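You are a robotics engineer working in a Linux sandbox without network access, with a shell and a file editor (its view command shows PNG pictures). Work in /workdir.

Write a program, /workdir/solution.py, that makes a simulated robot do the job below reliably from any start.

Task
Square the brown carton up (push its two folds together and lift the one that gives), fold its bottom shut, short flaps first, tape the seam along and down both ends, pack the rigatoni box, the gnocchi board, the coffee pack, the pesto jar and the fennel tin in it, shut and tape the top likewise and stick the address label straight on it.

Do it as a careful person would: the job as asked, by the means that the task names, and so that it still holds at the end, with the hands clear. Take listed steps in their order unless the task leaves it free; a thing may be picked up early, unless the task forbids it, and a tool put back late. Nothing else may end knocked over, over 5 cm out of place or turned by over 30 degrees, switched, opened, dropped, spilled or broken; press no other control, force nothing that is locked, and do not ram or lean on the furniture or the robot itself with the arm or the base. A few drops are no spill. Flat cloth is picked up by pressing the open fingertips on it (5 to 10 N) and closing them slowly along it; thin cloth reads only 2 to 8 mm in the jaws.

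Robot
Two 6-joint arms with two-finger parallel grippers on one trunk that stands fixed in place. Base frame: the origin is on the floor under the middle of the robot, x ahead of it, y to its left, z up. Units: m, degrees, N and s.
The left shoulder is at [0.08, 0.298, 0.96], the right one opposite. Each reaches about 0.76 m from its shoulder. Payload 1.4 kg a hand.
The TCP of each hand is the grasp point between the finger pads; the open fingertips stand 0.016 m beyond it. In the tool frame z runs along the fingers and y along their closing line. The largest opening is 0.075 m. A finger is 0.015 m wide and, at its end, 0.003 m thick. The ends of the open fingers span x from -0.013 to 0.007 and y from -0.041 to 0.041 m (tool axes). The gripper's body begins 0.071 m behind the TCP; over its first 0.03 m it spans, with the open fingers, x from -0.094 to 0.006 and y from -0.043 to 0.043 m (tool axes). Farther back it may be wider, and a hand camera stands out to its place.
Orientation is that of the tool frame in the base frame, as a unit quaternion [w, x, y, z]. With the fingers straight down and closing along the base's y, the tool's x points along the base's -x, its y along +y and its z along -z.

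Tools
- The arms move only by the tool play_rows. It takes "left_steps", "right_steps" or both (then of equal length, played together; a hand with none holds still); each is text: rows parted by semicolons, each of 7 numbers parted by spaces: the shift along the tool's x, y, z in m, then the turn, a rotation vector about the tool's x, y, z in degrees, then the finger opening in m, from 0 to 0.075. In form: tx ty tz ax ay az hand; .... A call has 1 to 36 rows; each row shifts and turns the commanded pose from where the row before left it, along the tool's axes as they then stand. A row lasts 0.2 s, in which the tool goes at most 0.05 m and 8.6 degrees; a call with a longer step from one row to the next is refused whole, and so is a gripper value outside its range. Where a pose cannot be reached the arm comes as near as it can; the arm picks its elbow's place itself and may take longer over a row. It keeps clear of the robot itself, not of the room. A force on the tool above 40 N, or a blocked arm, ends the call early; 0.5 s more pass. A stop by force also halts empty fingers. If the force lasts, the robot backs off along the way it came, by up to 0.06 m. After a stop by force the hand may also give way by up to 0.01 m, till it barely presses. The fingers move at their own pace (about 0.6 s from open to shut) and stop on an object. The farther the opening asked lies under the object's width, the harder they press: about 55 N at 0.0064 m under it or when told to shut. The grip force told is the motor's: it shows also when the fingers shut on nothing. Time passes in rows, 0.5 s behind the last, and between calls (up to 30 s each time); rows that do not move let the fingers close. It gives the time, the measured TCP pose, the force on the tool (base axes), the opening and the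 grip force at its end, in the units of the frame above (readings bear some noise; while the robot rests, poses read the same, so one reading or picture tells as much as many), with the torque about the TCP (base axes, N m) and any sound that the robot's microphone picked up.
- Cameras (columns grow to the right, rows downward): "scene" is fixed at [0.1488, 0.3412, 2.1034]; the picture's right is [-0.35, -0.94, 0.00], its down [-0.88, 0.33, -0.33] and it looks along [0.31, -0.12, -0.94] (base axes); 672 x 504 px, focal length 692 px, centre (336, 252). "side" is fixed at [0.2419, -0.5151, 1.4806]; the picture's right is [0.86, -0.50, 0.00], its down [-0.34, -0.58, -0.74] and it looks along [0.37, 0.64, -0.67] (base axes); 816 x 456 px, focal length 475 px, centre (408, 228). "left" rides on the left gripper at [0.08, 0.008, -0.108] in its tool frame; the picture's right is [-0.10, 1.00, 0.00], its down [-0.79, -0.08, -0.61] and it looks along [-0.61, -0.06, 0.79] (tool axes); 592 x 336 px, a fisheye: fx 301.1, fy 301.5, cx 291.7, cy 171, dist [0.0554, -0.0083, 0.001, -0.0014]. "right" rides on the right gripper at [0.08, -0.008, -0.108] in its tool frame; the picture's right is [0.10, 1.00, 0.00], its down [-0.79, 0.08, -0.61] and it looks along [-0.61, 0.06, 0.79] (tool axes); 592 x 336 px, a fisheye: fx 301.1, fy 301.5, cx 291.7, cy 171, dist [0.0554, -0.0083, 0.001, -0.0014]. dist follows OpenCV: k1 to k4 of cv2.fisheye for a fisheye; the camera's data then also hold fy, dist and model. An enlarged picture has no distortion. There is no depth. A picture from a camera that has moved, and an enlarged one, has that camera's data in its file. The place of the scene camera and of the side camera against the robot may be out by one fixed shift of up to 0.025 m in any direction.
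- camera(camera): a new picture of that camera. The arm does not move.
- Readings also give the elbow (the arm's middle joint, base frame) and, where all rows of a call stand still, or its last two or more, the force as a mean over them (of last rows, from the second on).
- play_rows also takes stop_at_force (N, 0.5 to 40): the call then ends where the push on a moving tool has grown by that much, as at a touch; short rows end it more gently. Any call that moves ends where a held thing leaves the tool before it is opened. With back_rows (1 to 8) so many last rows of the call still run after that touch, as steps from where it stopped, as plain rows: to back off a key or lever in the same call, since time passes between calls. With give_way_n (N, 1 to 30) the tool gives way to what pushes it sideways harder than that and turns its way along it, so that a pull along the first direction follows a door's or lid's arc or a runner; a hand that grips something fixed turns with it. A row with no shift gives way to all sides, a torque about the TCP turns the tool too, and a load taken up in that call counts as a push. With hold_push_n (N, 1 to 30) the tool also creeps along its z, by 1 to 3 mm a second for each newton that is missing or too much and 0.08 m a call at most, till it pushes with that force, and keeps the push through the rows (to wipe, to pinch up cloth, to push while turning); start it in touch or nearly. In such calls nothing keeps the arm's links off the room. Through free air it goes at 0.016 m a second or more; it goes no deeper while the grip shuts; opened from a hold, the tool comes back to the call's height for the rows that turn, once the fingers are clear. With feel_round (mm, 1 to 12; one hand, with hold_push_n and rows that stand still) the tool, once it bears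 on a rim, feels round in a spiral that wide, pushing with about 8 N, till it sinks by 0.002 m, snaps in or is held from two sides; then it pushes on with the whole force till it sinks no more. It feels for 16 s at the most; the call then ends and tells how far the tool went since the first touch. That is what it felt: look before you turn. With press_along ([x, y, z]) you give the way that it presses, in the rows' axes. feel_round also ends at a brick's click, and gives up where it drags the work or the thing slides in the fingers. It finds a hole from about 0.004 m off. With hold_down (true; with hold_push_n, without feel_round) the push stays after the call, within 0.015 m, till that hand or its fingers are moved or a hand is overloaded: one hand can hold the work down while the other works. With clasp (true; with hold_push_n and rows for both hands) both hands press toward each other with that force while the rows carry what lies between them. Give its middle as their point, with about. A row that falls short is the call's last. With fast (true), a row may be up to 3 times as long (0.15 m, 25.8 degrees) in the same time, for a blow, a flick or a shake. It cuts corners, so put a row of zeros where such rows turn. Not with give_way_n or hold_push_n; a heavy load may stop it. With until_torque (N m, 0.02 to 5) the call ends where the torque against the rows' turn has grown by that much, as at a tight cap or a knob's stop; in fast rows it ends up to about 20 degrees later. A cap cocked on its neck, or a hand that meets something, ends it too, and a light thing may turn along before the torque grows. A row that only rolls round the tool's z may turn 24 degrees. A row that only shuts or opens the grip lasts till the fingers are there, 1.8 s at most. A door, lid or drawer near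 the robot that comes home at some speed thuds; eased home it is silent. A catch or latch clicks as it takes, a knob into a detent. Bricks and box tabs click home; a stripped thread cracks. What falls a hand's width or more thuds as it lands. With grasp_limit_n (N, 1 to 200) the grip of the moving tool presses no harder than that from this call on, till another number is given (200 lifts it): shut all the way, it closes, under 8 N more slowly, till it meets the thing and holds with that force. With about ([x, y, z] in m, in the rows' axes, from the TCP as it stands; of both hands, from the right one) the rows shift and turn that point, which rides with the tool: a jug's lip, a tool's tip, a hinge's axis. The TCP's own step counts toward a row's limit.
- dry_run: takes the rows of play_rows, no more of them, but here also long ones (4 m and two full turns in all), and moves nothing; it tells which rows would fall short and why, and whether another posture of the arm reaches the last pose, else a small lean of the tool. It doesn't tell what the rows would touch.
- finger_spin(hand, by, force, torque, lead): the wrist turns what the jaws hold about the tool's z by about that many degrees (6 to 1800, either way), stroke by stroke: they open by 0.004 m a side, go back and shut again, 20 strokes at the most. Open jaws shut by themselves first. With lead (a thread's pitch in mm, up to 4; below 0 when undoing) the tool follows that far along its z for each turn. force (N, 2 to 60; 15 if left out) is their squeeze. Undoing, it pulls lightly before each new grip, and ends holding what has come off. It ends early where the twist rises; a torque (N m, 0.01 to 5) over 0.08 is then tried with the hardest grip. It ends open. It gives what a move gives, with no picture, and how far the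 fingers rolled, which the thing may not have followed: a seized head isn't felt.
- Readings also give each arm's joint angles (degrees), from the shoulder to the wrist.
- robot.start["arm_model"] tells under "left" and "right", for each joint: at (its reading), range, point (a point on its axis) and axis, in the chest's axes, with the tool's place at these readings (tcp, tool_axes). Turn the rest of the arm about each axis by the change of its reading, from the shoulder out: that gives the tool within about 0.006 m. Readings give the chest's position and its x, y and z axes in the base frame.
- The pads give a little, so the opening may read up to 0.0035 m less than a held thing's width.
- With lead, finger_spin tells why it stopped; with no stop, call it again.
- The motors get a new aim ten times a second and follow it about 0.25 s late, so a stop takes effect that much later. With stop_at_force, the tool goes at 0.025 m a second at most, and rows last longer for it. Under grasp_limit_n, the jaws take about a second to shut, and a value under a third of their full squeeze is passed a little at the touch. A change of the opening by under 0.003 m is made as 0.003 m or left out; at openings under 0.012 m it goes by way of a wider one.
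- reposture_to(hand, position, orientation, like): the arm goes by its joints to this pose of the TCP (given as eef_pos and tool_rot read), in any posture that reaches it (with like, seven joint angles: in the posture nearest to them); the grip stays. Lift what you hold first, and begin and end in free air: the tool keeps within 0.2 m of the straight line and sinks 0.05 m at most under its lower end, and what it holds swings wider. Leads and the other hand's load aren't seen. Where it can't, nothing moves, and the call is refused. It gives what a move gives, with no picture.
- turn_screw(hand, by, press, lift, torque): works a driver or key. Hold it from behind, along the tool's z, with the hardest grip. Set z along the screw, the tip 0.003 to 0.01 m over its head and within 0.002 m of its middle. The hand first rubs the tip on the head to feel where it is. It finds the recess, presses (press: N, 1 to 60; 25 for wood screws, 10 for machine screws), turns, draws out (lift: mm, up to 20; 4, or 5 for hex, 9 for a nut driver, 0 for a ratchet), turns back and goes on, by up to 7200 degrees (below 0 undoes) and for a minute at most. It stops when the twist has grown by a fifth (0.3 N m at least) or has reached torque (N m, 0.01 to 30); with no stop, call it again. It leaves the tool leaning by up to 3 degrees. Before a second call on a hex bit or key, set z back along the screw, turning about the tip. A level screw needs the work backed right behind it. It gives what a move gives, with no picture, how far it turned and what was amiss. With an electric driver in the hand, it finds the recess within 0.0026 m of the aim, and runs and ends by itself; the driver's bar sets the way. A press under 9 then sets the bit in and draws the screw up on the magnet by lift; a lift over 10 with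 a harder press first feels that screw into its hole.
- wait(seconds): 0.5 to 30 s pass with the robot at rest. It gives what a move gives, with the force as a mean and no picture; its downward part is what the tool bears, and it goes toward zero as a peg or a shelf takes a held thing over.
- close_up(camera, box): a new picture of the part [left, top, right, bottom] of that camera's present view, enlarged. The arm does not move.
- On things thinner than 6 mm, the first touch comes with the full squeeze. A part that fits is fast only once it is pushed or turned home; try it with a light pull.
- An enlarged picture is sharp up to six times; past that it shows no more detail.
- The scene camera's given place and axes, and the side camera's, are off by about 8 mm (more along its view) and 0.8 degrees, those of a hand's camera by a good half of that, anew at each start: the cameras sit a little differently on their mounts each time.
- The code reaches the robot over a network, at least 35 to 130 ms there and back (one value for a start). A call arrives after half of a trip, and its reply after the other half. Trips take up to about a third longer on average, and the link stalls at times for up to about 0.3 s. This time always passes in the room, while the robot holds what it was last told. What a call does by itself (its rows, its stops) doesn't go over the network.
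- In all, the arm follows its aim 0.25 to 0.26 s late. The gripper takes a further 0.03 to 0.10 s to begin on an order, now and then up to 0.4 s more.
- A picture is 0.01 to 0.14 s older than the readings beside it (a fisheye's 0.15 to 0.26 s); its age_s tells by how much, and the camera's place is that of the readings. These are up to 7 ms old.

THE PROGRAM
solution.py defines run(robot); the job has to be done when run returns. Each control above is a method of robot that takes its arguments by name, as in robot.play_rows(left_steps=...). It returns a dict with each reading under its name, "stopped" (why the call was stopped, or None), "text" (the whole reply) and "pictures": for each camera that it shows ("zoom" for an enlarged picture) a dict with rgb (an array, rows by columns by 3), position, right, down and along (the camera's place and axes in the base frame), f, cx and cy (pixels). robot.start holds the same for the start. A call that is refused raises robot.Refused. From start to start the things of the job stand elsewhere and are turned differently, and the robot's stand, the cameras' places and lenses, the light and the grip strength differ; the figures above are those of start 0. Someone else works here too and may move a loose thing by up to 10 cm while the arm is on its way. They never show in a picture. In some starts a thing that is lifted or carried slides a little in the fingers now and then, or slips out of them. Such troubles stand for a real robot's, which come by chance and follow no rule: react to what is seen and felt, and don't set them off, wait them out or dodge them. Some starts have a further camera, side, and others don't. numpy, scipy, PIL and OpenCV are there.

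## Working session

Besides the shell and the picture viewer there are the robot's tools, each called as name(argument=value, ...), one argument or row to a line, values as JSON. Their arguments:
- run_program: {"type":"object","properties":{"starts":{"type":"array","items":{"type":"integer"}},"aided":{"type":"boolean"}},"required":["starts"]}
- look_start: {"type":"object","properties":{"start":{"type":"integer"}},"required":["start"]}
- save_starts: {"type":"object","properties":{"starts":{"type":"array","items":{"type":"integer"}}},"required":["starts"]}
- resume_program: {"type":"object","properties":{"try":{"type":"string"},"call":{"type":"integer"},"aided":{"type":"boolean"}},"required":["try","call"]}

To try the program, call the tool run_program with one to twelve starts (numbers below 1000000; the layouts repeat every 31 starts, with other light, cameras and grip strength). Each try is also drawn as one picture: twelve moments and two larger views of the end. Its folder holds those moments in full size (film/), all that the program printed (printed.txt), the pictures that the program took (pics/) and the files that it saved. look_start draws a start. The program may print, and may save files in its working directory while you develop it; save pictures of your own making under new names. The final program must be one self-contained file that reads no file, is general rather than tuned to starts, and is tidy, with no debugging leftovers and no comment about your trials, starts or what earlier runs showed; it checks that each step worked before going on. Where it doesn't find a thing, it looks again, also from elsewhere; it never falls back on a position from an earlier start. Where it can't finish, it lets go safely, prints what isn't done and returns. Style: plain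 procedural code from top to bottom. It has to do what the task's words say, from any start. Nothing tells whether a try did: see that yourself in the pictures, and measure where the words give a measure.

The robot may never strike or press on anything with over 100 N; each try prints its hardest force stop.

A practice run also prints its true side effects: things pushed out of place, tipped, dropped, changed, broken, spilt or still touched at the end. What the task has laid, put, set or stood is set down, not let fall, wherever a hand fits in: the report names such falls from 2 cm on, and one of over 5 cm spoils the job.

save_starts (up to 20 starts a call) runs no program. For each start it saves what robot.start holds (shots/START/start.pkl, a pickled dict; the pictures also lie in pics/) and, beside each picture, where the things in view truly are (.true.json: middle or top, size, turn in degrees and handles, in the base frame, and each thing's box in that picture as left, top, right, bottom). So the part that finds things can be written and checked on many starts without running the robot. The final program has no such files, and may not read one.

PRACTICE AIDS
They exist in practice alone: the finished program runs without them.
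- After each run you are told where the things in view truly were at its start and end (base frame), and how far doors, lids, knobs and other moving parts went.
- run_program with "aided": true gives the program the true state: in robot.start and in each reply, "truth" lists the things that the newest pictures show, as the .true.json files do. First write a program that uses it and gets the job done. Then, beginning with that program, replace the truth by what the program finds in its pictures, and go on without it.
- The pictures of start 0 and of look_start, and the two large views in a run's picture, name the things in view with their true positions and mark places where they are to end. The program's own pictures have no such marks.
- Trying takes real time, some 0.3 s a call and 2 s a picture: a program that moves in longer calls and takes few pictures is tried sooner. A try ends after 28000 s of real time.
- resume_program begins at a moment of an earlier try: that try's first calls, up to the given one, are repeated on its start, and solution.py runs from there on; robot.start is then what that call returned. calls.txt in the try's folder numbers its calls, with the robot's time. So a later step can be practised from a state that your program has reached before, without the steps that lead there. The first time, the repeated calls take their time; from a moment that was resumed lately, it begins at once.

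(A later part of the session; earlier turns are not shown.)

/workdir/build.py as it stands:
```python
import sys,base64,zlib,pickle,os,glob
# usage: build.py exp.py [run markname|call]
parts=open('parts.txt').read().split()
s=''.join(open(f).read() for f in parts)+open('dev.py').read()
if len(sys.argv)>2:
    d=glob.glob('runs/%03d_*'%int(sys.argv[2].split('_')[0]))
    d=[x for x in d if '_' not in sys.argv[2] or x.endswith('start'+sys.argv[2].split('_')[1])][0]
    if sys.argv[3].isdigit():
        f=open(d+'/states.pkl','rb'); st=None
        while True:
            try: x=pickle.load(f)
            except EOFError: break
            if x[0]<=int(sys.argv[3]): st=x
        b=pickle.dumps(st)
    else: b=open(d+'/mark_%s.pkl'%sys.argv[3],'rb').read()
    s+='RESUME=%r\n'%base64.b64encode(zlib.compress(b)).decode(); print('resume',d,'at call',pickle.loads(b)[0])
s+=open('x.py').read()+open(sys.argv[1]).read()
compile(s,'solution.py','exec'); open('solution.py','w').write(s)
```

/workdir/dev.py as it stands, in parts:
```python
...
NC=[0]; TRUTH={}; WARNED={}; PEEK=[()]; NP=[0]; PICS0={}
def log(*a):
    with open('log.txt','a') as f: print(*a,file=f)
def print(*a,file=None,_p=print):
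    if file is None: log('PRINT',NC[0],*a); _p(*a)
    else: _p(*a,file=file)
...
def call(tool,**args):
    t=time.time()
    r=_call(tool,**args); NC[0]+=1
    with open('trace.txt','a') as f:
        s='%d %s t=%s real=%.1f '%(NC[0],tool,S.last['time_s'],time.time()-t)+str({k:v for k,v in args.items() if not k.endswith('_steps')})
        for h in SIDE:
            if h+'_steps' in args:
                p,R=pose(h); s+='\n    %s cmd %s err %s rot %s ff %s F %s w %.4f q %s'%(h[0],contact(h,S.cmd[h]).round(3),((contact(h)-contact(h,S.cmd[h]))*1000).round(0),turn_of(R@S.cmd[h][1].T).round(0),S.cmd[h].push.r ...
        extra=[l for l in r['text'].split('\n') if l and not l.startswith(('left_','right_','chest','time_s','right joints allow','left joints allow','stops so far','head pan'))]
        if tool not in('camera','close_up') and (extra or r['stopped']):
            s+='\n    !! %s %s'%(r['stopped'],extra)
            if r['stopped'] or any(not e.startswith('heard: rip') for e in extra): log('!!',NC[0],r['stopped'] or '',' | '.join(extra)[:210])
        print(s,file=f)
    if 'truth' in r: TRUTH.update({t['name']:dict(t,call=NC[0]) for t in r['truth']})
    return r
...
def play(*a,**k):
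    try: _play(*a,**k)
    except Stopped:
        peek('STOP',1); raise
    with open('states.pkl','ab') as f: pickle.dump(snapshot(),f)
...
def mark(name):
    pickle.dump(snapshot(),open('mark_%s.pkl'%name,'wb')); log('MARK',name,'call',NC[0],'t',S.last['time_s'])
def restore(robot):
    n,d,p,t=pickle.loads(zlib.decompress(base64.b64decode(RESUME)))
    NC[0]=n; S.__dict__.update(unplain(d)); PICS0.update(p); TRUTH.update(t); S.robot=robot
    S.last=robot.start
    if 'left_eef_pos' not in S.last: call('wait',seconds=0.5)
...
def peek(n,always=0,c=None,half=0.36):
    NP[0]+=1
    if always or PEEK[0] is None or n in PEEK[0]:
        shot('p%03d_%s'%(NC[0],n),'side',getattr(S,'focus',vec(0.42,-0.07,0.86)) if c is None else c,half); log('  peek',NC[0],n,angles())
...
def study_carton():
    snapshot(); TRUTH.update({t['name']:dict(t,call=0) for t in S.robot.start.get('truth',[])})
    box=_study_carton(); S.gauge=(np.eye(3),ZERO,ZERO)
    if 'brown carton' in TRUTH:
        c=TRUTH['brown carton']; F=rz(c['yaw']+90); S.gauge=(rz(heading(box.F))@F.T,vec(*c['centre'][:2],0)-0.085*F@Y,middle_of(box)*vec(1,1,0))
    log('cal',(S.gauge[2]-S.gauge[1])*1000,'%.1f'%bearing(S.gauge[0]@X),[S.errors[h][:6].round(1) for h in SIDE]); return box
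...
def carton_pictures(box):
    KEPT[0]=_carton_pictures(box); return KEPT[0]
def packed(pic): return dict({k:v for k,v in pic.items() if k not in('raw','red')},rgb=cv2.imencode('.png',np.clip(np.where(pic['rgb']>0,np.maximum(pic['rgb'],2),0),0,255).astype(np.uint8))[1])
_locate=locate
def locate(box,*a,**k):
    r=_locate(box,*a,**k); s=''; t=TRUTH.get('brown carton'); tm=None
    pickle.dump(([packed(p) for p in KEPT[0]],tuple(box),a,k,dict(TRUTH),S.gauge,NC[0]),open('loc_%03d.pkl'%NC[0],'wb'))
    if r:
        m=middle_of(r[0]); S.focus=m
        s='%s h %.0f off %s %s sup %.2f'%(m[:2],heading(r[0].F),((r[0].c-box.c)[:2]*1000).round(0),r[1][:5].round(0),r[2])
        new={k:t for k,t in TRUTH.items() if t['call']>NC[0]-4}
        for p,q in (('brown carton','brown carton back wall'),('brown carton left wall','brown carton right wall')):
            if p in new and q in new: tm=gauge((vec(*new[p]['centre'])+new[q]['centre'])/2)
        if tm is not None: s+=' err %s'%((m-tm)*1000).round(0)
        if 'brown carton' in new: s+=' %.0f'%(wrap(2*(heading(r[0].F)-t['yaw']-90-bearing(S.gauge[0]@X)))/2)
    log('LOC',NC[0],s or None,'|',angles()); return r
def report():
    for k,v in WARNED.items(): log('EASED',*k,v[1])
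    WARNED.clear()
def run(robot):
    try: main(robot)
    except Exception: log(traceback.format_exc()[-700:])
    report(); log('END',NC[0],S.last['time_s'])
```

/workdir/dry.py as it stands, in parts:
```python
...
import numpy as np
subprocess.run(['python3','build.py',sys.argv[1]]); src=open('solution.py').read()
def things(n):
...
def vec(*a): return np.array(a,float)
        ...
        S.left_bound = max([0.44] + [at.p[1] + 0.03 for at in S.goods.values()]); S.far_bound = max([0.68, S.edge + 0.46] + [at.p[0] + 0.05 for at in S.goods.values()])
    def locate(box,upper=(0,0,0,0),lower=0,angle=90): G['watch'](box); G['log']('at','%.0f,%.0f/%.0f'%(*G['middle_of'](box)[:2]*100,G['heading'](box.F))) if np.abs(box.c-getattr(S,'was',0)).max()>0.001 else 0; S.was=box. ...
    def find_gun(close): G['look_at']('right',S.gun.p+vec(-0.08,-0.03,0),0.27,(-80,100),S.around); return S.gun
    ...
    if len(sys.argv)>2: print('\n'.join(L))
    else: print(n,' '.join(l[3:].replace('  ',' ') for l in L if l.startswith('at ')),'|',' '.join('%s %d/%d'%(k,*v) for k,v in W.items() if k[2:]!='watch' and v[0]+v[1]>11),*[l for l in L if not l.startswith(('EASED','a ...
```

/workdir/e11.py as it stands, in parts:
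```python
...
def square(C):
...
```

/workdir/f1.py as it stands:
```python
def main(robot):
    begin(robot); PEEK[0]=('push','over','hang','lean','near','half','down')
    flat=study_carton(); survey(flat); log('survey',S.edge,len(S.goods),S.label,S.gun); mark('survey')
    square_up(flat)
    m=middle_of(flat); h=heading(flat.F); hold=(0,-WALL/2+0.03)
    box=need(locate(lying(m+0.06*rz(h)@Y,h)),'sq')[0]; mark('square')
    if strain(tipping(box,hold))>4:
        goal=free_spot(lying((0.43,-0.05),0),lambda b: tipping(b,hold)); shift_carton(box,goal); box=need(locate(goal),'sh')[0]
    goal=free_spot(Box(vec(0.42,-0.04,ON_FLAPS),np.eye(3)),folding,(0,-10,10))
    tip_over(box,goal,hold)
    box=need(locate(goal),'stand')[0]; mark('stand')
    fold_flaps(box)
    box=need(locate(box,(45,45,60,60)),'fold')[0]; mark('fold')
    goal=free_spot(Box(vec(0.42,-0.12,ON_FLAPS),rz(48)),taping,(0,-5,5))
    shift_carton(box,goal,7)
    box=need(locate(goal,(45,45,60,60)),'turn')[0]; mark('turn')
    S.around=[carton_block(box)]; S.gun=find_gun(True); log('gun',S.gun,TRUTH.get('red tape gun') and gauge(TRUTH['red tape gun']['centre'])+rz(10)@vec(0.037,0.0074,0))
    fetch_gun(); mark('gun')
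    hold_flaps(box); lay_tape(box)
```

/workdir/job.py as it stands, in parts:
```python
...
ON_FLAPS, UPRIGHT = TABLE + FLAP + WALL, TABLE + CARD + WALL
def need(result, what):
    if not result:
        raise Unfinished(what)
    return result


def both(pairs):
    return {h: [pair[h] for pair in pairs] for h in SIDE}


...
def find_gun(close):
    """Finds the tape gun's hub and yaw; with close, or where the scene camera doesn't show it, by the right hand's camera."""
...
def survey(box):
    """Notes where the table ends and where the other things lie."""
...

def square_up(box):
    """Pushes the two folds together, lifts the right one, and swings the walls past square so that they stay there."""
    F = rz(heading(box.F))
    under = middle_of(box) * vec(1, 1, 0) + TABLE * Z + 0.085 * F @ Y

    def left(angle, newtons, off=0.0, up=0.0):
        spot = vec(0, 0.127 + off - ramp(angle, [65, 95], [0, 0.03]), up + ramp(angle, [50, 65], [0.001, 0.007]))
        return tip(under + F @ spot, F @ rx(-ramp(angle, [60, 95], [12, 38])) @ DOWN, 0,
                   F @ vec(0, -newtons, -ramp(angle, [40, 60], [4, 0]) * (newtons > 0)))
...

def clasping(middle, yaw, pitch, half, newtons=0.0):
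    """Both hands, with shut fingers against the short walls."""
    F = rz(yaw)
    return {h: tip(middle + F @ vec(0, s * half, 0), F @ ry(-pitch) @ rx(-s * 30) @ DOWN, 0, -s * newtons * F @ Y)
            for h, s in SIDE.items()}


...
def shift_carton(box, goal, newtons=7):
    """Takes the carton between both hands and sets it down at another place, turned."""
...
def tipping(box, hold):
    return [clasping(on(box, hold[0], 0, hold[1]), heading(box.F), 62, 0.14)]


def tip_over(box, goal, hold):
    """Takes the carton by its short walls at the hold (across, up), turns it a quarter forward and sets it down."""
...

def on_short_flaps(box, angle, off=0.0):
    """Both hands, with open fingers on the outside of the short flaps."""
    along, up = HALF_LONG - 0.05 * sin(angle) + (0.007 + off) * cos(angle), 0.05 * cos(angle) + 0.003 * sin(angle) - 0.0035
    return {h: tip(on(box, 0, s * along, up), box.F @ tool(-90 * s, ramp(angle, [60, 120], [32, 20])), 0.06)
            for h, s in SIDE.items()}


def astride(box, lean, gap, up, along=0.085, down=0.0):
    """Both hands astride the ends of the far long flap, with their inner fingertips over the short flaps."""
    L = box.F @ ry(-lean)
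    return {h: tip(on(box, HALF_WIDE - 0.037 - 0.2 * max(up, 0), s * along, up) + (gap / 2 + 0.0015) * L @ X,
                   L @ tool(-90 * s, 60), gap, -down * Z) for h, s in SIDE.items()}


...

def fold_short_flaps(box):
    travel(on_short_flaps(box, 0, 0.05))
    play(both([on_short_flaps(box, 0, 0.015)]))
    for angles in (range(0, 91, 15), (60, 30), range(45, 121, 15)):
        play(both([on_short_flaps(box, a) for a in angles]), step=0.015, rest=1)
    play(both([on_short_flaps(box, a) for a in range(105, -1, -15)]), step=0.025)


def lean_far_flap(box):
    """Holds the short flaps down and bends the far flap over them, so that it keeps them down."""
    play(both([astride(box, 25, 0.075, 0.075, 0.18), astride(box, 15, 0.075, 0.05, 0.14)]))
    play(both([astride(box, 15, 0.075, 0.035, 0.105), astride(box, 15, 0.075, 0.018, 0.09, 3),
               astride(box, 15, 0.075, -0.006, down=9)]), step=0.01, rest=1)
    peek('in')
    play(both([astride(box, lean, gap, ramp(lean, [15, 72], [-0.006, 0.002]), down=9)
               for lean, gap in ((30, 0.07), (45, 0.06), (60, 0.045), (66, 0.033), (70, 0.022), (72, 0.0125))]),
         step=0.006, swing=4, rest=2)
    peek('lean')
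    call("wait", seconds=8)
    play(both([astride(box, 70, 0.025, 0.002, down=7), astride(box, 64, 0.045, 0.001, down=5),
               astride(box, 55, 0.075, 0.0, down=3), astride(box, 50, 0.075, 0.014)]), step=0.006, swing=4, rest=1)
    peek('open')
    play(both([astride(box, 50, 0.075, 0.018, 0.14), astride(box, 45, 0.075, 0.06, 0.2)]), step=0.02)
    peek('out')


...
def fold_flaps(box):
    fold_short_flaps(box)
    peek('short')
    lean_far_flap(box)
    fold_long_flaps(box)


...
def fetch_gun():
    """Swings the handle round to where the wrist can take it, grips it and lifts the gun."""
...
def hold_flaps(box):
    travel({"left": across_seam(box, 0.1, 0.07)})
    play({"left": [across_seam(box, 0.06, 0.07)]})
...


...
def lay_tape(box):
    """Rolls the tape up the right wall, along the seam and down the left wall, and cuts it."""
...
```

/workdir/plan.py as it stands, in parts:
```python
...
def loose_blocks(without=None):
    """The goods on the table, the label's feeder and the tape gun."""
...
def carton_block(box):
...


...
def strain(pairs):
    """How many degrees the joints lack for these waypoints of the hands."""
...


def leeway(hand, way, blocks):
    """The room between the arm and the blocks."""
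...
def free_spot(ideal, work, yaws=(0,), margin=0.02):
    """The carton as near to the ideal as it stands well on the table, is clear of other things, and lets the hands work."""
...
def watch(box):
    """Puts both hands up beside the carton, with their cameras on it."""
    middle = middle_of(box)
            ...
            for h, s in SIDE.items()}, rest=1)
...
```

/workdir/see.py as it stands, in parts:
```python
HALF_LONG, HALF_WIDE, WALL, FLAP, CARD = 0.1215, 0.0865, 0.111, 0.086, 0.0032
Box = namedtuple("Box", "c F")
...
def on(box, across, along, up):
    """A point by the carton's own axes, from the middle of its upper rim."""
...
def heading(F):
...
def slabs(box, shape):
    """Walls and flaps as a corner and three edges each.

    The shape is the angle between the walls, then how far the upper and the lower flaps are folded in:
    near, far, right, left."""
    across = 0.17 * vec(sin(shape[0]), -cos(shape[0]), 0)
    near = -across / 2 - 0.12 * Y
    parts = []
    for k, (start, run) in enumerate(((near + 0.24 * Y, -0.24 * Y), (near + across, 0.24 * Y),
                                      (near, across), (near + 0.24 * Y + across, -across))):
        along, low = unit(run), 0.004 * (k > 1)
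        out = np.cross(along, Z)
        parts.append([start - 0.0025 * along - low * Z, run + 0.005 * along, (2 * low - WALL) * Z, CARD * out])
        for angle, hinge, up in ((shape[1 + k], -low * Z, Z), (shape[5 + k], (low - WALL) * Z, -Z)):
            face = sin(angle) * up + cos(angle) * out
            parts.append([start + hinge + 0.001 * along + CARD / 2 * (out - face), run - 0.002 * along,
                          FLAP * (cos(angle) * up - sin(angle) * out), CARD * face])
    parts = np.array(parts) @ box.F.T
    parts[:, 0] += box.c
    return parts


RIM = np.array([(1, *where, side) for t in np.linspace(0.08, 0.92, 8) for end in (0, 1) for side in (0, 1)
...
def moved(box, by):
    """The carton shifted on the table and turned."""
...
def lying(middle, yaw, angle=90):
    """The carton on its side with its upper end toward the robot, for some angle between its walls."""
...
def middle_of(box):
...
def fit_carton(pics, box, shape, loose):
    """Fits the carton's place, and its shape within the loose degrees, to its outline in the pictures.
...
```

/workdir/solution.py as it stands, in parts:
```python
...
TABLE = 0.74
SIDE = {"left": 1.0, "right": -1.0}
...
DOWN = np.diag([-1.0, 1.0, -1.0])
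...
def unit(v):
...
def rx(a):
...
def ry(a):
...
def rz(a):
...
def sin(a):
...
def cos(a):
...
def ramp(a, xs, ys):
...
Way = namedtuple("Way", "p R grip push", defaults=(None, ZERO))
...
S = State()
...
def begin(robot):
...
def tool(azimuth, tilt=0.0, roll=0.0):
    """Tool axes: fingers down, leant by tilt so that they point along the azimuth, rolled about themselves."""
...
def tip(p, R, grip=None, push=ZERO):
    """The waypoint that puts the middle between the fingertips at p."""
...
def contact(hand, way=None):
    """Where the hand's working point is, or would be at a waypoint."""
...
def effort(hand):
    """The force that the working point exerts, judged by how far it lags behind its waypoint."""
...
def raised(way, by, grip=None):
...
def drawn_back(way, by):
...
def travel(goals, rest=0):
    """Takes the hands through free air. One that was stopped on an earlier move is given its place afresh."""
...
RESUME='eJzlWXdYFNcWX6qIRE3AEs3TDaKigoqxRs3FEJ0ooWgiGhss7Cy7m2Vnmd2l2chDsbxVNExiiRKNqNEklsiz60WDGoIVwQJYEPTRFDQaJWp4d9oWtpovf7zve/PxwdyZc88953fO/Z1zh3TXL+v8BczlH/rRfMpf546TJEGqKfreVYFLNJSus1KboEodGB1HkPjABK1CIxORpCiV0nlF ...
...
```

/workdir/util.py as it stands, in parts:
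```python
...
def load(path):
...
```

View /workdir/v/m.png

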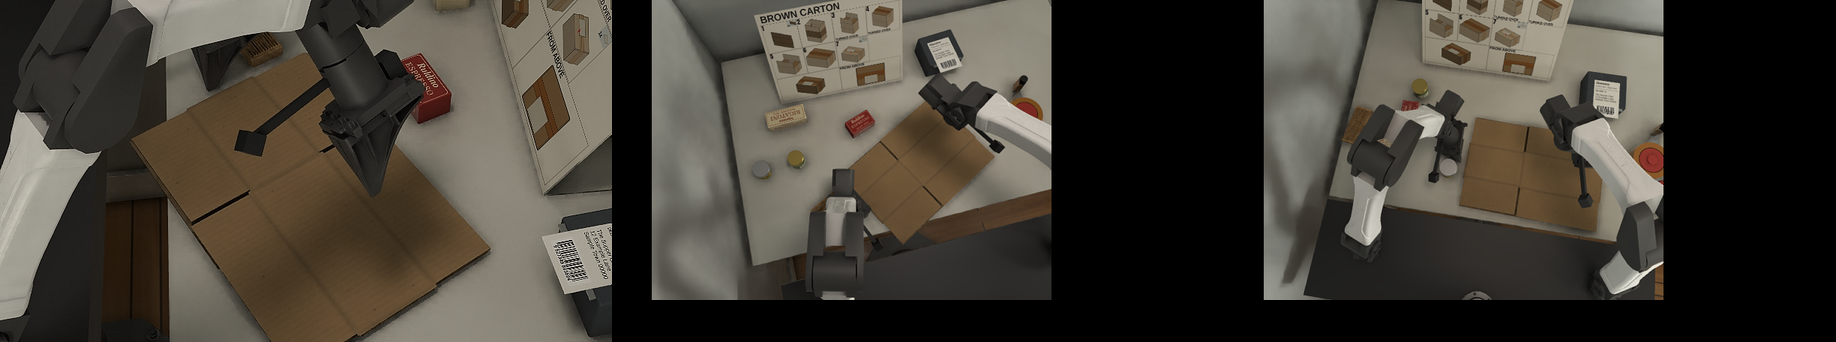

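```bash
cd /workdir; cp job.py job_v2.py; python3 - <<'E'
s=open('job.py').read()
a=s.index('def square_up(box):'); b=s.index('def clasping(')
new='''def at_left_fold(base, angle, newtons, off=0.0, up=0.0):
    """The shut left fingers on the table against the lower fold. The base is the middle of the wall that lies there."""
    down = min(newtons, ramp(angle, [10, 30], [10, 2]))
    return tip(on(base, 0, 0.127 + off, up + ramp(angle, [50, 80], [0.001, 0.004])),
               base.F @ rx(-ramp(angle, [65, 95], [17, 32])) @ DOWN, 0, base.F @ vec(0, -newtons, -down))


def upper_fold(base, angle):
    return on(base, 0, -0.12 - 0.173 * cos(angle) - 0.003 * sin(angle), 0.003 + 0.173 * sin(angle) - 0.003 * cos(angle) * (angle > 60))


def at_right_fold(base, angle, newtons, lift=0.006, off=0.0, up=0.0):
    """The side of the shut right fingers against the fold that rises; they push toward the other fold."""
    R = base.F @ ry(-min(12, angle / 5)) @ rx(ramp(angle, [20, 80], [0, -15])) @ DOWN
    depth = ramp(angle, [0, 35, 90], [0.006 - lift, 0.012, 0.016])
    return tip(upper_fold(base, angle) + base.F @ vec(0, -off, up) + R @ vec(0, -0.003 - 0.16 * depth, depth), R, 0,
               newtons * base.F @ unit(vec(0, 0.24 + 0.17 * cos(angle), -0.17 * sin(angle))))


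def round_right_fold(base, angle, newtons=0.0, down=0.0, off=0.0):
    """The open right fingers with the risen fold between their tips."""
    R = base.F @ ry(-10) @ rx(25) @ DOWN
    hook = ramp(angle, [65, 90, 140], [-0.01, 0.0, 0.022])
    return tip(upper_fold(base, angle) + base.F @ vec(0, 0.025 - hook, -0.009) - off * R @ Z, R, 0.055,
               newtons * base.F @ unit(vec(0, 0.24 + 0.17 * cos(angle), -0.17 * sin(angle))) - down * Z)


def base_of(box, angle):
    F = rz(heading(box.F))
    return Box(middle_of(box) * vec(1, 1, 0) + TABLE * Z + 0.085 * cos(angle) * F @ Y, F)


def lying_on(base, angles):
    return [(lying(on(base, 0, -0.085 * cos(angle), 0), heading(base.F), angle), angle) for angle in angles]


def break_creases(base, newtons):
    """Pushes the folds together and lifts the right one, while the carton slides away from the goods; gives its base."""
    def slid(by):
        return base._replace(c=on(base, 0, -by, 0))

    def cost(by):
        backing = at_left_fold(slid(by), 95, 0)
        return (strain([{"left": backing, "right": round_right_fold(slid(by), 138)}, {"right": at_right_fold(slid(by), 80, 0)}])
                + 500 * max(0, 0.04 - leeway("left", backing, loose_blocks())) + 40 * abs(on(slid(by), 0, 0, 0)[1] + 0.04))

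    slide = min(np.arange(0.02, 0.141, 0.01), key=cost)
    log('slide', slide)
    travel({"left": at_left_fold(base, 2, 0, 0.004, 0.1), "right": at_right_fold(base, 2, 0, 0, 0.008, 0.1)})
    play({"left": [at_left_fold(base, 2, 0, 0.004, 0.004)], "right": [at_right_fold(base, 2, 0, 0, 0.008)]}, step=0.02, rest=1)
    play({"left": [at_left_fold(base, 2, 0, 0.002)._replace(push=-8 * Z)]}, step=0.006)
    play({"left": [at_left_fold(base, 2, part * newtons) for part in (0.3, 0.6, 1)],
          "right": [at_right_fold(base, 2, part * newtons, lift) for part, lift in ((0.3, 0), (0.6, 0.002), (1, 0.008))]}, step=0.008, rest=1)
    peek('push')
    play(both([{"left": at_left_fold(base, angle, newtons), "right": at_right_fold(base, angle, newtons)} for angle in (4, 6, 8)]), step=0.005)
    peek('eight')
    arc = [(slid(slide * ramp(angle, [25, 80], [0, 1])), angle, push) for angle, push in
           ((12, 0.85 * newtons), (20, 18), (35, 12), (50, 9), (60, 7), (70, 6), (80, 5))]
    play({"left": [at_left_fold(*at) for at in arc], "right": [at_right_fold(*at) for at in arc]}, step=0.012, rest=2)
    peek('eighty')
    base = slid(slide)
    play({"left": [at_left_fold(base, angle, 2) for angle in (70, 50, 30)] + [at_left_fold(base, 30, 0, 0.012, up) for up in (0.01, 0.12)],
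          "right": [at_right_fold(base, angle, 1) for angle in (65, 50, 35)] + [at_right_fold(base, 25, 0, off=0.01, up=up) for up in (0, 0.14)]},
         step=0.02)
    return base


def swing_walls(base, angle):
    """Swings the walls well past square, so that they spring back to about square."""
    start = min(angle, 95)
    travel({"left": at_left_fold(base, start, 0, 0.05, 0.2), "right": raised(round_right_fold(base, angle, off=0.05), 0.06, 0.055)})
    play({"left": [at_left_fold(base, start, 0, 0.02, 0.02), at_left_fold(base, start, 0, 0.004)],
          "right": [round_right_fold(base, angle, off=off) for off in (0.05, 0.008)]}, step=0.02)
    peek('cage')
    arc = [(a, 5, ramp(a, [70, 95], [1, 8])) for a in np.linspace(start, 97, 8)]
    play({"left": [at_left_fold(base, *at[:2]) for at in arc], "right": [round_right_fold(base, *at) for at in arc]}, step=0.012, rest=1)
    peek('hundred')
    last = S.cmd["left"]
    play({"left": [Way(drawn_back(last, by).p + 0.5 * by * base.F @ Y, last.R) for by in (0.01, 0.06, 0.15)],
          "right": [round_right_fold(base, a, 2, 9) for a in (100, 104, 110)]}, step=0.015)
    play({"right": [round_right_fold(base, a, 1, ramp(a, [110, 135], [9, 5])) for a in (118, 126, 132, 138)]}, step=0.012, rest=1)
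    peek('over')
    call("wait", seconds=5)
    play({"right": [round_right_fold(base, a, 0, ramp(a, [95, 130], [0, 3])) for a in range(130, 79, -10)]
          + [round_right_fold(base, 75, off=off) for off in (0.01, 0.07)]}, step=0.02)


'''
s=s[:a]+new+s[b:]
a=s.index('def on_short_flaps('); b=s.index('def astride(')
s=s[:a]+'''def on_short_flap(box, hand, angle, newtons=0.0, off=0.0):
    """The open fingers on the outside of a short flap, pushing square to it."""
    s, radius = SIDE[hand], ramp(angle, [30, 75], [0.06, 0.05])
    along, up = HALF_LONG - radius * sin(angle) + (0.007 + off) * cos(angle), radius * cos(angle) + 0.003 * sin(angle) - 0.0035
    return tip(on(box, 0, s * along, up), box.F @ tool(-90 * s, ramp(angle, [60, 120], [32, 20])), 0.06,
               newtons * box.F @ vec(0, -s * cos(angle), -sin(angle)))


def on_short_flaps(box, angle, newtons=0.0, off=0.0):
    return {h: on_short_flap(box, h, angle, newtons, off) for h in SIDE}


'''+s[b:]
a=s.index('def fold_short_flaps('); b=s.index('def lean_far_flap(')
s=s[:a]+'''def fold_short_flaps(box):
    """Bends both short flaps in at once, step by step as they give, and on past flat so that they lose their spring."""
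    travel(on_short_flaps(box, 0, 0, 0.05))
    play(both([on_short_flaps(box, 0, 0, 0.015), on_short_flaps(box, 5, 3)]), step=0.015)
    for _ in range(14):
        left, right = ((contact(h) - box.c) @ box.F for h in SIDE)
        angle = np.degrees(np.arctan2(HALF_LONG + 0.006 - (left[1] - right[1]) / 2, (left[2] + right[2]) / 2 + 0.001))
        push = np.mean([effort(h) @ unit(on_short_flap(box, h, angle, 1).push) for h in SIDE])
        log('  short %.0f %.1f' % (angle, push))
        if angle > 108:
            break
        play(both([on_short_flaps(box, min(angle + 14, 120), np.clip(push, 3, 14))]), step=0.008)
    peek('bent')
    play(both([on_short_flaps(box, a, ramp(a, [60, 105], [0, 3])) for a in range(105, -1, -15)]), step=0.025)


'''+s[b:]
open('job.py','w').write(s)

s=open('see.py').read()
s=s.replace('''    parts[:, 0] += box.c
    return parts''','''    parts[:, 0] += box.c
    if box.F[2, 0] > 0.5:
        parts[:, 0, 2] += TABLE + CARD + 0.085 * sin(shape[0]) - box.c[2]
    return parts''')
open('see.py','w').write(s)

s=open('plan.py').read()
a=s.index('def locate(')
s=s[:a]+'''def locate(guesses, upper=(0, 0, 0, 0), lower=0):
    """Looks where the carton is and how its walls and upper flaps stand. Gives None if it isn't as expected.

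    A guess is a place and the angle between the walls."""
    watch(guesses[0][0])
    pics = carton_pictures(guesses[0][0])
    loose = np.r_[8.0, [3.0 + 17 * (0 < a < 90) for a in upper], [2.0 * (lower == 0)] * 4]
    best = (None, None, 0)
    for shift in ((0, 0, 0), (0.06, 0, 0), (-0.06, 0, 0), (0, 0.06, 0), (0, -0.06, 0), (0, 0, 20), (0, 0, -20)):
        for box, angle in guesses:
            if best[2] < 0.6:
                best = max(best, fit_carton(pics, moved(box, shift), vec(angle, *upper, *[lower] * 4), loose), key=lambda fit: fit[2])
    return best if best[2] > 0.4 else None
'''
open('plan.py','w').write(s)

s=open('dev.py').read()
s=s.replace('''def locate(box,*a,**k):
    r=_locate(box,*a,**k);''','''def locate(guesses,*a,**k):
    box=guesses[0][0]; r=_locate(guesses,*a,**k);''')
s=s.replace("[packed(p) for p in KEPT[0]],tuple(box),a,k","[packed(p) for p in KEPT[0]],[(tuple(b),x) for b,x in guesses],a,k")
s=s.replace('''    n,d,p,t=pickle.loads(zlib.decompress(base64.b64decode(RESUME)))
''','''    n,d,p,t=pickle.loads(zlib.decompress(base64.b64decode(RESUME[min(RESUME,key=lambda t:abs(t-robot.start.get('time_s',0)))])))
''')
s=s.replace("if r['stopped'] or any(not e.startswith('heard: rip') for e in extra): log('!!',NC[0],r['stopped'] or '',' | '.join(extra)[:210])","if r['stopped'] or any(not e.startswith('heard: rip') for e in extra): log('!!',NC[0],(r['stopped'] or ' | '.join(extra))[:110])")
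s=s.replace("except Exception: log(traceback.format_exc()[-700:])","except (Stopped,Unfinished) as e: log('FAIL',type(e).__name__,str(e)[:60],[f.name for f in traceback.extract_tb(e.__traceback__)][2:5])\n    except Exception: log(traceback.format_exc()[-700:])")
s=s.replace("    for k,v in WARNED.items(): log('EASED',*k,v[1])","    W={}\n    for k,v in WARNED.items(): W[k[0],v[1].split()[0]]=max(W.get((k[0],v[1].split()[0]),(0,)),(v[0],k[1],v[1]))\n    for k,v in W.items():\n        if k[1]!='watch': log('EASED',k[0],*v[1:])")
open('dev.py','w').write(s)
open('build.py','w').write('''import sys,base64,zlib,pickle,os,glob
# usage: build.py exp.py [run_start markname|call]...
parts=open('parts.txt').read().split()
s=''.join(open(f).read() for f in parts)+open('dev.py').read()
R={}
for run,at in zip(sys.argv[2::2],sys.argv[3::2]):
    d=glob.glob('runs/%03d_*'%int(run.split('_')[0]))
    d=[x for x in d if '_' not in run or x.endswith('start'+run.split('_')[1])][0]
    if at.isdigit():
        f=open(d+'/states.pkl','rb'); st=None
        while True:
            try: x=pickle.load(f)
            except EOFError: break
            if x[0]<=int(at): st=x
        b=pickle.dumps(st)
    else: b=open(d+'/mark_%s.pkl'%at,'rb').read()
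    n=pickle.loads(b)[0]; t=[float(l.split()[1]) for l in open(d+'/calls.txt') if l.split() and l.split()[0]==str(n)]
    R[t[0] if t else 0]=base64.b64encode(zlib.compress(b)).decode(); print('resume',d,'at call',n,t)
s+='RESUME=%r\\n'%R
s+=open('x.py').read()+open(sys.argv[1]).read()
compile(s,'solution.py','exec'); open('solution.py','w').write(s)
''')
open('f1.py','w').write('''def main(robot):
    begin(robot); PEEK[0]=('push','eight','eighty','cage','hundred','over','hang','bent','lean','near','half','down')
    flat=study_carton(); survey(flat); log('survey',len(S.goods)); S.box=flat; mark('survey')
    base=break_creases(base_of(flat,2),30)
    box,shape,_=need(locate(lying_on(base,(30,15,45,2))),'creases'); S.box=box; S.angle=shape[0]; mark('crease')
    base=base_of(box,shape[0]); swing_walls(base,shape[0])
    box,shape,_=need(locate(lying_on(base,(82,65,45))),'swing'); S.box=box; mark('square')
    need(shape[0]>68,'skew'); hold=(0,-WALL/2+0.03)
    if strain(tipping(box,hold))>4:
        goal=free_spot(lying((0.43,-0.05),0),lambda b: tipping(b,hold)); shift_carton(box,goal); box=need(locate([(goal,85)]),'sh')[0]
    goal=free_spot(Box(vec(0.42,-0.04,ON_FLAPS),np.eye(3)),folding,(0,-10,10))
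    tip_over(box,goal,hold)
    S.box=box=need(locate([(goal,86)]),'stand')[0]; mark('stand')
    fold_flaps(box)
    S.box=box=need(locate([(box,90)],(45,45,60,60)),'fold')[0]; mark('fold')
    goal=free_spot(Box(vec(0.42,-0.12,ON_FLAPS),rz(48)),taping,(0,-5,5))
    shift_carton(box,goal,7)
    S.box=box=need(locate([(goal,90)],(45,45,60,60)),'turn')[0]; mark('turn')
    S.around=[carton_block(box)]; S.gun=find_gun(True)
    fetch_gun(); mark('gun')
    hold_flaps(box); lay_tape(box)
''')
s=open('dry.py').read()
s=s.replace("def locate(box,upper=(0,0,0,0),lower=0,angle=90): G['watch'](box);","def locate(guesses,upper=(0,0,0,0),lower=0): box,angle=guesses[0]; G['watch'](box);")
s=s.replace("'drop','edge','far wall'","'drop','edge','far wall','  short'")
open('dry.py','w').write(s)
E
export OMP_NUM_THREADS=1 OPENBLAS_NUM_THREADS=1; python3 dry.py f1.py 2>&1 | cut -c1-190
```

```text
0 51,-13/0 51,-7/0 42,-4/0 42,-12/48 | l:swing_wa 13/0 r:unclasp 27/0 l:lay_tape 15/0 slide 0.10999999999999999 
1 51,-27/2 51,-21/2 41,-11/0 42,-12/48 | r:break_cr 14/0 l:swing_wa 13/0 r:swing_wa 19/0 r:lean_far 30/0 r:fold_lon 22/0 r:unclasp 27/0 r:lay_tape 12/0 l:lay_tape 15/0 slide 0.06999999999999
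2 48,-15/13 47,-9/13 42,-4/0 42,-12/48 | r:break_cr 15/0 r:swing_wa 18/0 r:unclasp 27/0 l:lay_tape 15/0 slide 0.03 
3 47,-17/-10 48,-11/-10 42,-4/0 42,-12/48 | l:swing_wa 14/0 r:unclasp 27/0 l:lay_tape 15/0 slide 0.07999999999999999 
4 37,-11/-4 38,-5/-4 43,-5/0 42,-4/0 42,-12/48 | r:unclasp 27/0 l:lay_tape 15/0 slide 0.09999999999999999 
5 44,-21/9 43,-15/9 42,-4/0 42,-12/48 | r:unclasp 27/0 l:lay_tape 15/0 slide 0.09999999999999999 
6 41,-24/-24 44,-19/-24 45,-8/0 41,-9/0 42,-12/48 | l:break_cr 17/0 l:swing_wa 23/0 r:lean_far 22/0 r:fold_lon 14/0 r:unclasp 27/0 r:lay_tape 12/0 l:lay_tape 15/0 slide 0.06999999999999999 
7 40,-21/-11 41,-15/-11 42,-4/0 42,-12/48 | l:swing_wa 13/0 r:unclasp 27/0 l:lay_tape 15/0 slide 0.02 
8 41,-25/0 41,-19/0 42,-7/0 42,-12/48 | r:lean_far 12/0 r:unclasp 27/0 l:lay_tape 15/0 slide 0.07999999999999999 
9 41,-14/0 41,-8/0 42,-4/0 42,-12/48 | r:unclasp 27/0 l:lay_tape 15/0 slide 0.02 
10 49,-12/0 49,-5/0 42,-4/0 42,-12/48 | r:unclasp 27/0 l:lay_tape 15/0 slide 0.09999999999999999 
11 46,-11/0 46,-5/0 42,-4/0 42,-12/48 | r:unclasp 27/0 l:lay_tape 15/0 slide 0.09 
12 43,-19/6 43,-13/6 42,-4/0 42,-12/48 | r:unclasp 27/0 l:lay_tape 15/0 slide 0.02 
13 50,-16/11 49,-10/11 42,-4/0 42,-12/48 | r:break_cr 14/0 r:swing_wa 17/0 r:unclasp 27/0 l:lay_tape 15/0 slide 0.06 
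14 49,-11/6 48,-5/6 46,-4/0 46,-11/48 | r:break_cr 12/0 r:unclasp 28/0 r:fetch_gu 14/0 r:lay_tape 15/0 l:lay_tape 15/0 slide 0.07999999999999999 
15 44,-23/-9 45,-17/-9 42,-4/0 42,-12/48 | l:swing_wa 12/0 r:unclasp 27/0 l:lay_tape 15/0 slide 0.07999999999999999 
16 14,-34/-43 18,-29/-43 48,9/0 42,9/0 34,-25/48 | l:swing_wa 15/0 r:swing_wa 45/0 r:clasp 38/0 l:lean_far 20/0 l:fold_lon 17/0 r:unclasp 43/0 r:look_at 22/0 r:lay_tape 13/0 slide 0.09 
17 46,-21/0 46,-15/0 42,-4/0 42,-12/48 | r:unclasp 27/0 l:lay_tape 15/0 slide 0.039999999999999994 
18 36,-25/0 36,-19/0 42,-6/0 42,-12/48 | r:unclasp 27/0 l:lay_tape 15/0 slide 0.12999999999999998 
19 39,-19/2 39,-13/2 42,-4/0 42,-12/48 | r:unclasp 27/0 l:lay_tape 15/0 slide 0.02 
20 40,-21/3 40,-15/3 42,-4/0 42,-12/48 | r:unclasp 27/0 l:lay_tape 15/0 slide 0.06999999999999999 
21 44,-19/3 44,-13/3 42,-4/0 42,-12/48 | r:unclasp 27/0 l:lay_tape 15/0 slide 0.06999999999999999 
22 47,-11/20 45,-5/20 42,-4/0 42,-12/48 | r:break_cr 14/0 r:swing_wa 18/0 r:unclasp 27/0 l:lay_tape 15/0 slide 0.10999999999999999 
23 43,-16/17 41,-10/17 42,-4/0 42,-12/48 | r:unclasp 27/0 l:lay_tape 15/0 slide 0.049999999999999996 
24 32,-20/-5 33,-13/-5 43,-5/0 42,-4/0 42,-11/48 | r:unclasp 26/0 l:lay_tape 16/0 slide 0.09999999999999999 
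25 49,-11/14 48,-5/14 42,-4/0 42,-12/48 | r:break_cr 14/0 r:swing_wa 16/0 r:unclasp 27/0 l:lay_tape 15/0 slide 0.03 
26 39,-24/16 37,-18/16 38,-4/10 42,-12/48 | r:lean_far 24/0 r:fold_lon 16/0 r:unclasp 27/0 l:lay_tape 15/0 slide 0.039999999999999994 
27 46,-14/6 46,-8/6 42,-4/0 42,-12/48 | r:unclasp 27/0 l:lay_tape 15/0 slide 0.09999999999999999 
28 45,-10/28 42,-5/28 42,-4/0 42,-12/48 | r:break_cr 14/0 r:swing_wa 20/0 r:unclasp 27/0 l:lay_tape 15/0 slide 0.07999999999999999 
29 40,-19/-1 40,-12/-1 42,-4/0 42,-12/48 | r:unclasp 27/0 l:lay_tape 15/0 slide 0.03 
30 38,-16/-36 42,-11/-36 43,-5/0 42,-4/0 41,-11/48 | l:break_cr 24/0 l:swing_wa 34/0 r:unclasp 27/0 l:lay_tape 17/0 slide 0.13999999999999999 
```

```bash
cd /workdir; python3 - <<'E'
s=open('job.py').read()
a=s.index('def break_creases('); b=s.index('def clasping(')
new='''def break_creases(base, newtons):
    """Pushes the two folds together and lifts the right one, till the walls have their first bend."""
    travel({"left": at_left_fold(base, 2, 0, 0.004, 0.1), "right": at_right_fold(base, 2, 0, 0, 0.008, 0.1)})
    play({"left": [at_left_fold(base, 2, 0, 0.004, 0.004)], "right": [at_right_fold(base, 2, 0, 0, 0.008)]}, step=0.02, rest=1)
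    play({"left": [at_left_fold(base, 2, 0, 0.002)._replace(push=-8 * Z)]}, step=0.006)
    play({"left": [at_left_fold(base, 2, part * newtons) for part in (0.3, 0.6, 1)],
          "right": [at_right_fold(base, 2, part * newtons, lift) for part, lift in ((0.3, 0), (0.6, 0.002), (1, 0.008))]}, step=0.008, rest=1)
    peek('push')
    play(both([{"left": at_left_fold(base, angle, newtons), "right": at_right_fold(base, angle, newtons)} for angle in (4, 6, 8)]), step=0.005)
    peek('eight')
    arc = ((12, 0.85 * newtons), (20, 18), (35, 12), (50, 9), (60, 7), (68, 6), (75, 5))
    play({"left": [at_left_fold(base, min(angle, 65), push) for angle, push in arc],
          "right": [at_right_fold(base, *at) for at in arc]}, step=0.012, rest=4)
    peek('eighty')
    play({"left": [at_left_fold(base, angle, 2) for angle in (65, 50, 30)] + [at_left_fold(base, 30, 0, 0.008, up) for up in (0.01, 0.12)],
          "right": [at_right_fold(base, angle, 1) for angle in (60, 45, 30)] + [at_right_fold(base, 20, 0, off=0.01, up=up) for up in (0, 0.15)]},
         step=0.02)


def swing_walls(base, start):
    """Swings the walls well past square, so that they spring back to about square; gives the carton's base.

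    On the way the carton slides to the right, where both arms have room."""
    def slid(by):
        return base._replace(c=on(base, 0, -by, 0))

    def cost(by):
        backing = at_left_fold(slid(by), 95, 0)
        return (strain([{"left": backing, "right": round_right_fold(slid(by), 138)}])
                + 500 * max(0, 0.04 - leeway("left", backing, loose_blocks())) + 40 * abs(slid(by).c[1] + 0.04))

    slide = min(np.arange(0, 0.01 + 0.15 * max(0, cos(start)), 0.01), key=cost)
    log('slide', slide)
    travel({"left": at_left_fold(base, start, 0, 0.03, 0.2), "right": raised(round_right_fold(base, start, off=0.05), 0.06, 0.055)})
    play({"left": [at_left_fold(base, start, 0, 0.012, 0.02), at_left_fold(base, start, 0, 0.004)],
          "right": [round_right_fold(base, start, off=off) for off in (0.05, 0.008)]}, step=0.02)
    peek('cage')
    arc = [(slid(slide * min(1, 1.3 * t)), ramp(t, [0, 1], [start, 97])) for t in np.linspace(0, 1, 10)]
    play({"left": [at_left_fold(*at, 5) for at in arc],
          "right": [round_right_fold(*at, 4, ramp(at[1], [80, 97], [0, 8])) for at in arc]}, step=0.012, rest=1)
    peek('hundred')
    base, last = slid(slide), S.cmd["left"]
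    play({"left": [Way(drawn_back(last, by).p + 0.5 * by * base.F @ Y, last.R) for by in (0.01, 0.06, 0.15)],
          "right": [round_right_fold(base, angle, 2, 9) for angle in (100, 104, 110)]}, step=0.015)
    play({"right": [round_right_fold(base, angle, 1, ramp(angle, [110, 135], [9, 5])) for angle in (118, 126, 132, 138)]}, step=0.012, rest=1)
    peek('over')
    call("wait", seconds=5)
    play({"right": [round_right_fold(base, angle, 0, ramp(angle, [95, 130], [0, 3])) for angle in range(130, 79, -10)]
          + [round_right_fold(base, 75, off=off) for off in (0.01, 0.07)]}, step=0.02)
    return base


'''
open('job.py','w').write(s[:a]+new+s[b:])
s=open('f1.py').read()
s=s.replace("base=break_creases(base_of(flat,2),30)","base=base_of(flat,2); break_creases(base,30)").replace("base=base_of(box,shape[0]); swing_walls(base,shape[0])","base=swing_walls(base_of(box,shape[0]),shape[0])")
open('f1.py','w').write(s)
E
export OMP_NUM_THREADS=1 OPENBLAS_NUM_THREADS=1; python3 dry.py f1.py 0 2>&1 | tail -8| cut -c1-190; python3 build.py f1.py; cat > lg.sh <<'E'
#!/bin/bash
# logs of all starts of a run: lg.sh [runNo] [grep -v pattern]
N=${1:-$(ls /workdir/runs | sort | tail -1 | cut -d_ -f1)}
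for d in /workdir/runs/$(printf %03d $((10#$N)))_*; do echo "== ${d##*/}"; grep -v "${2:-^cal\|^survey}" $d/log.txt | sed 's/^  peek \([0-9]*\) /\1:/; s/^MARK \([a-z]*\) call \([0-9]*\) t \([0-9]*\).*/<\1 \2 \3s>/; s/  */ /g; s/\. / /g; s/\.\]/]/g; s/\[ /[/g; s/^ short /s/' | cut -c1-230 | paste -sd'|' | sed 's/|LOC/\nLOC/g; s/|FAIL/\nFAIL/; s/|EASED/\nEASED/g; s/|/; /g'; done; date
E
chmod +x lg.sh
```

```text
far wall -0.06869198972040066
EASED right 7 break_creases [ 0.51 -0.24  0.96] [  7.  62.  14. 100.  90.   7.] 16deg 0mm
EASED left 9 swing_walls [0.51 0.22 0.96] [  4.  64.  14. 101.  73.   4.] 17deg 0mm
EASED right 61 unclasp [ 0.55 -0.25  1.01] [ -5.  63.  14. 111.  46. -66.] 27deg 0mm
EASED right 72 lay_tape [ 0.65 -0.44  1.04] [-26.  63.  14.  75.  49.  36.] 11deg 0mm
EASED left 83 lay_tape [0.33 0.25 1.02] [ -16.   14.   96.  108.   32. -132.] 15deg 0mm
END 95 243.6
```

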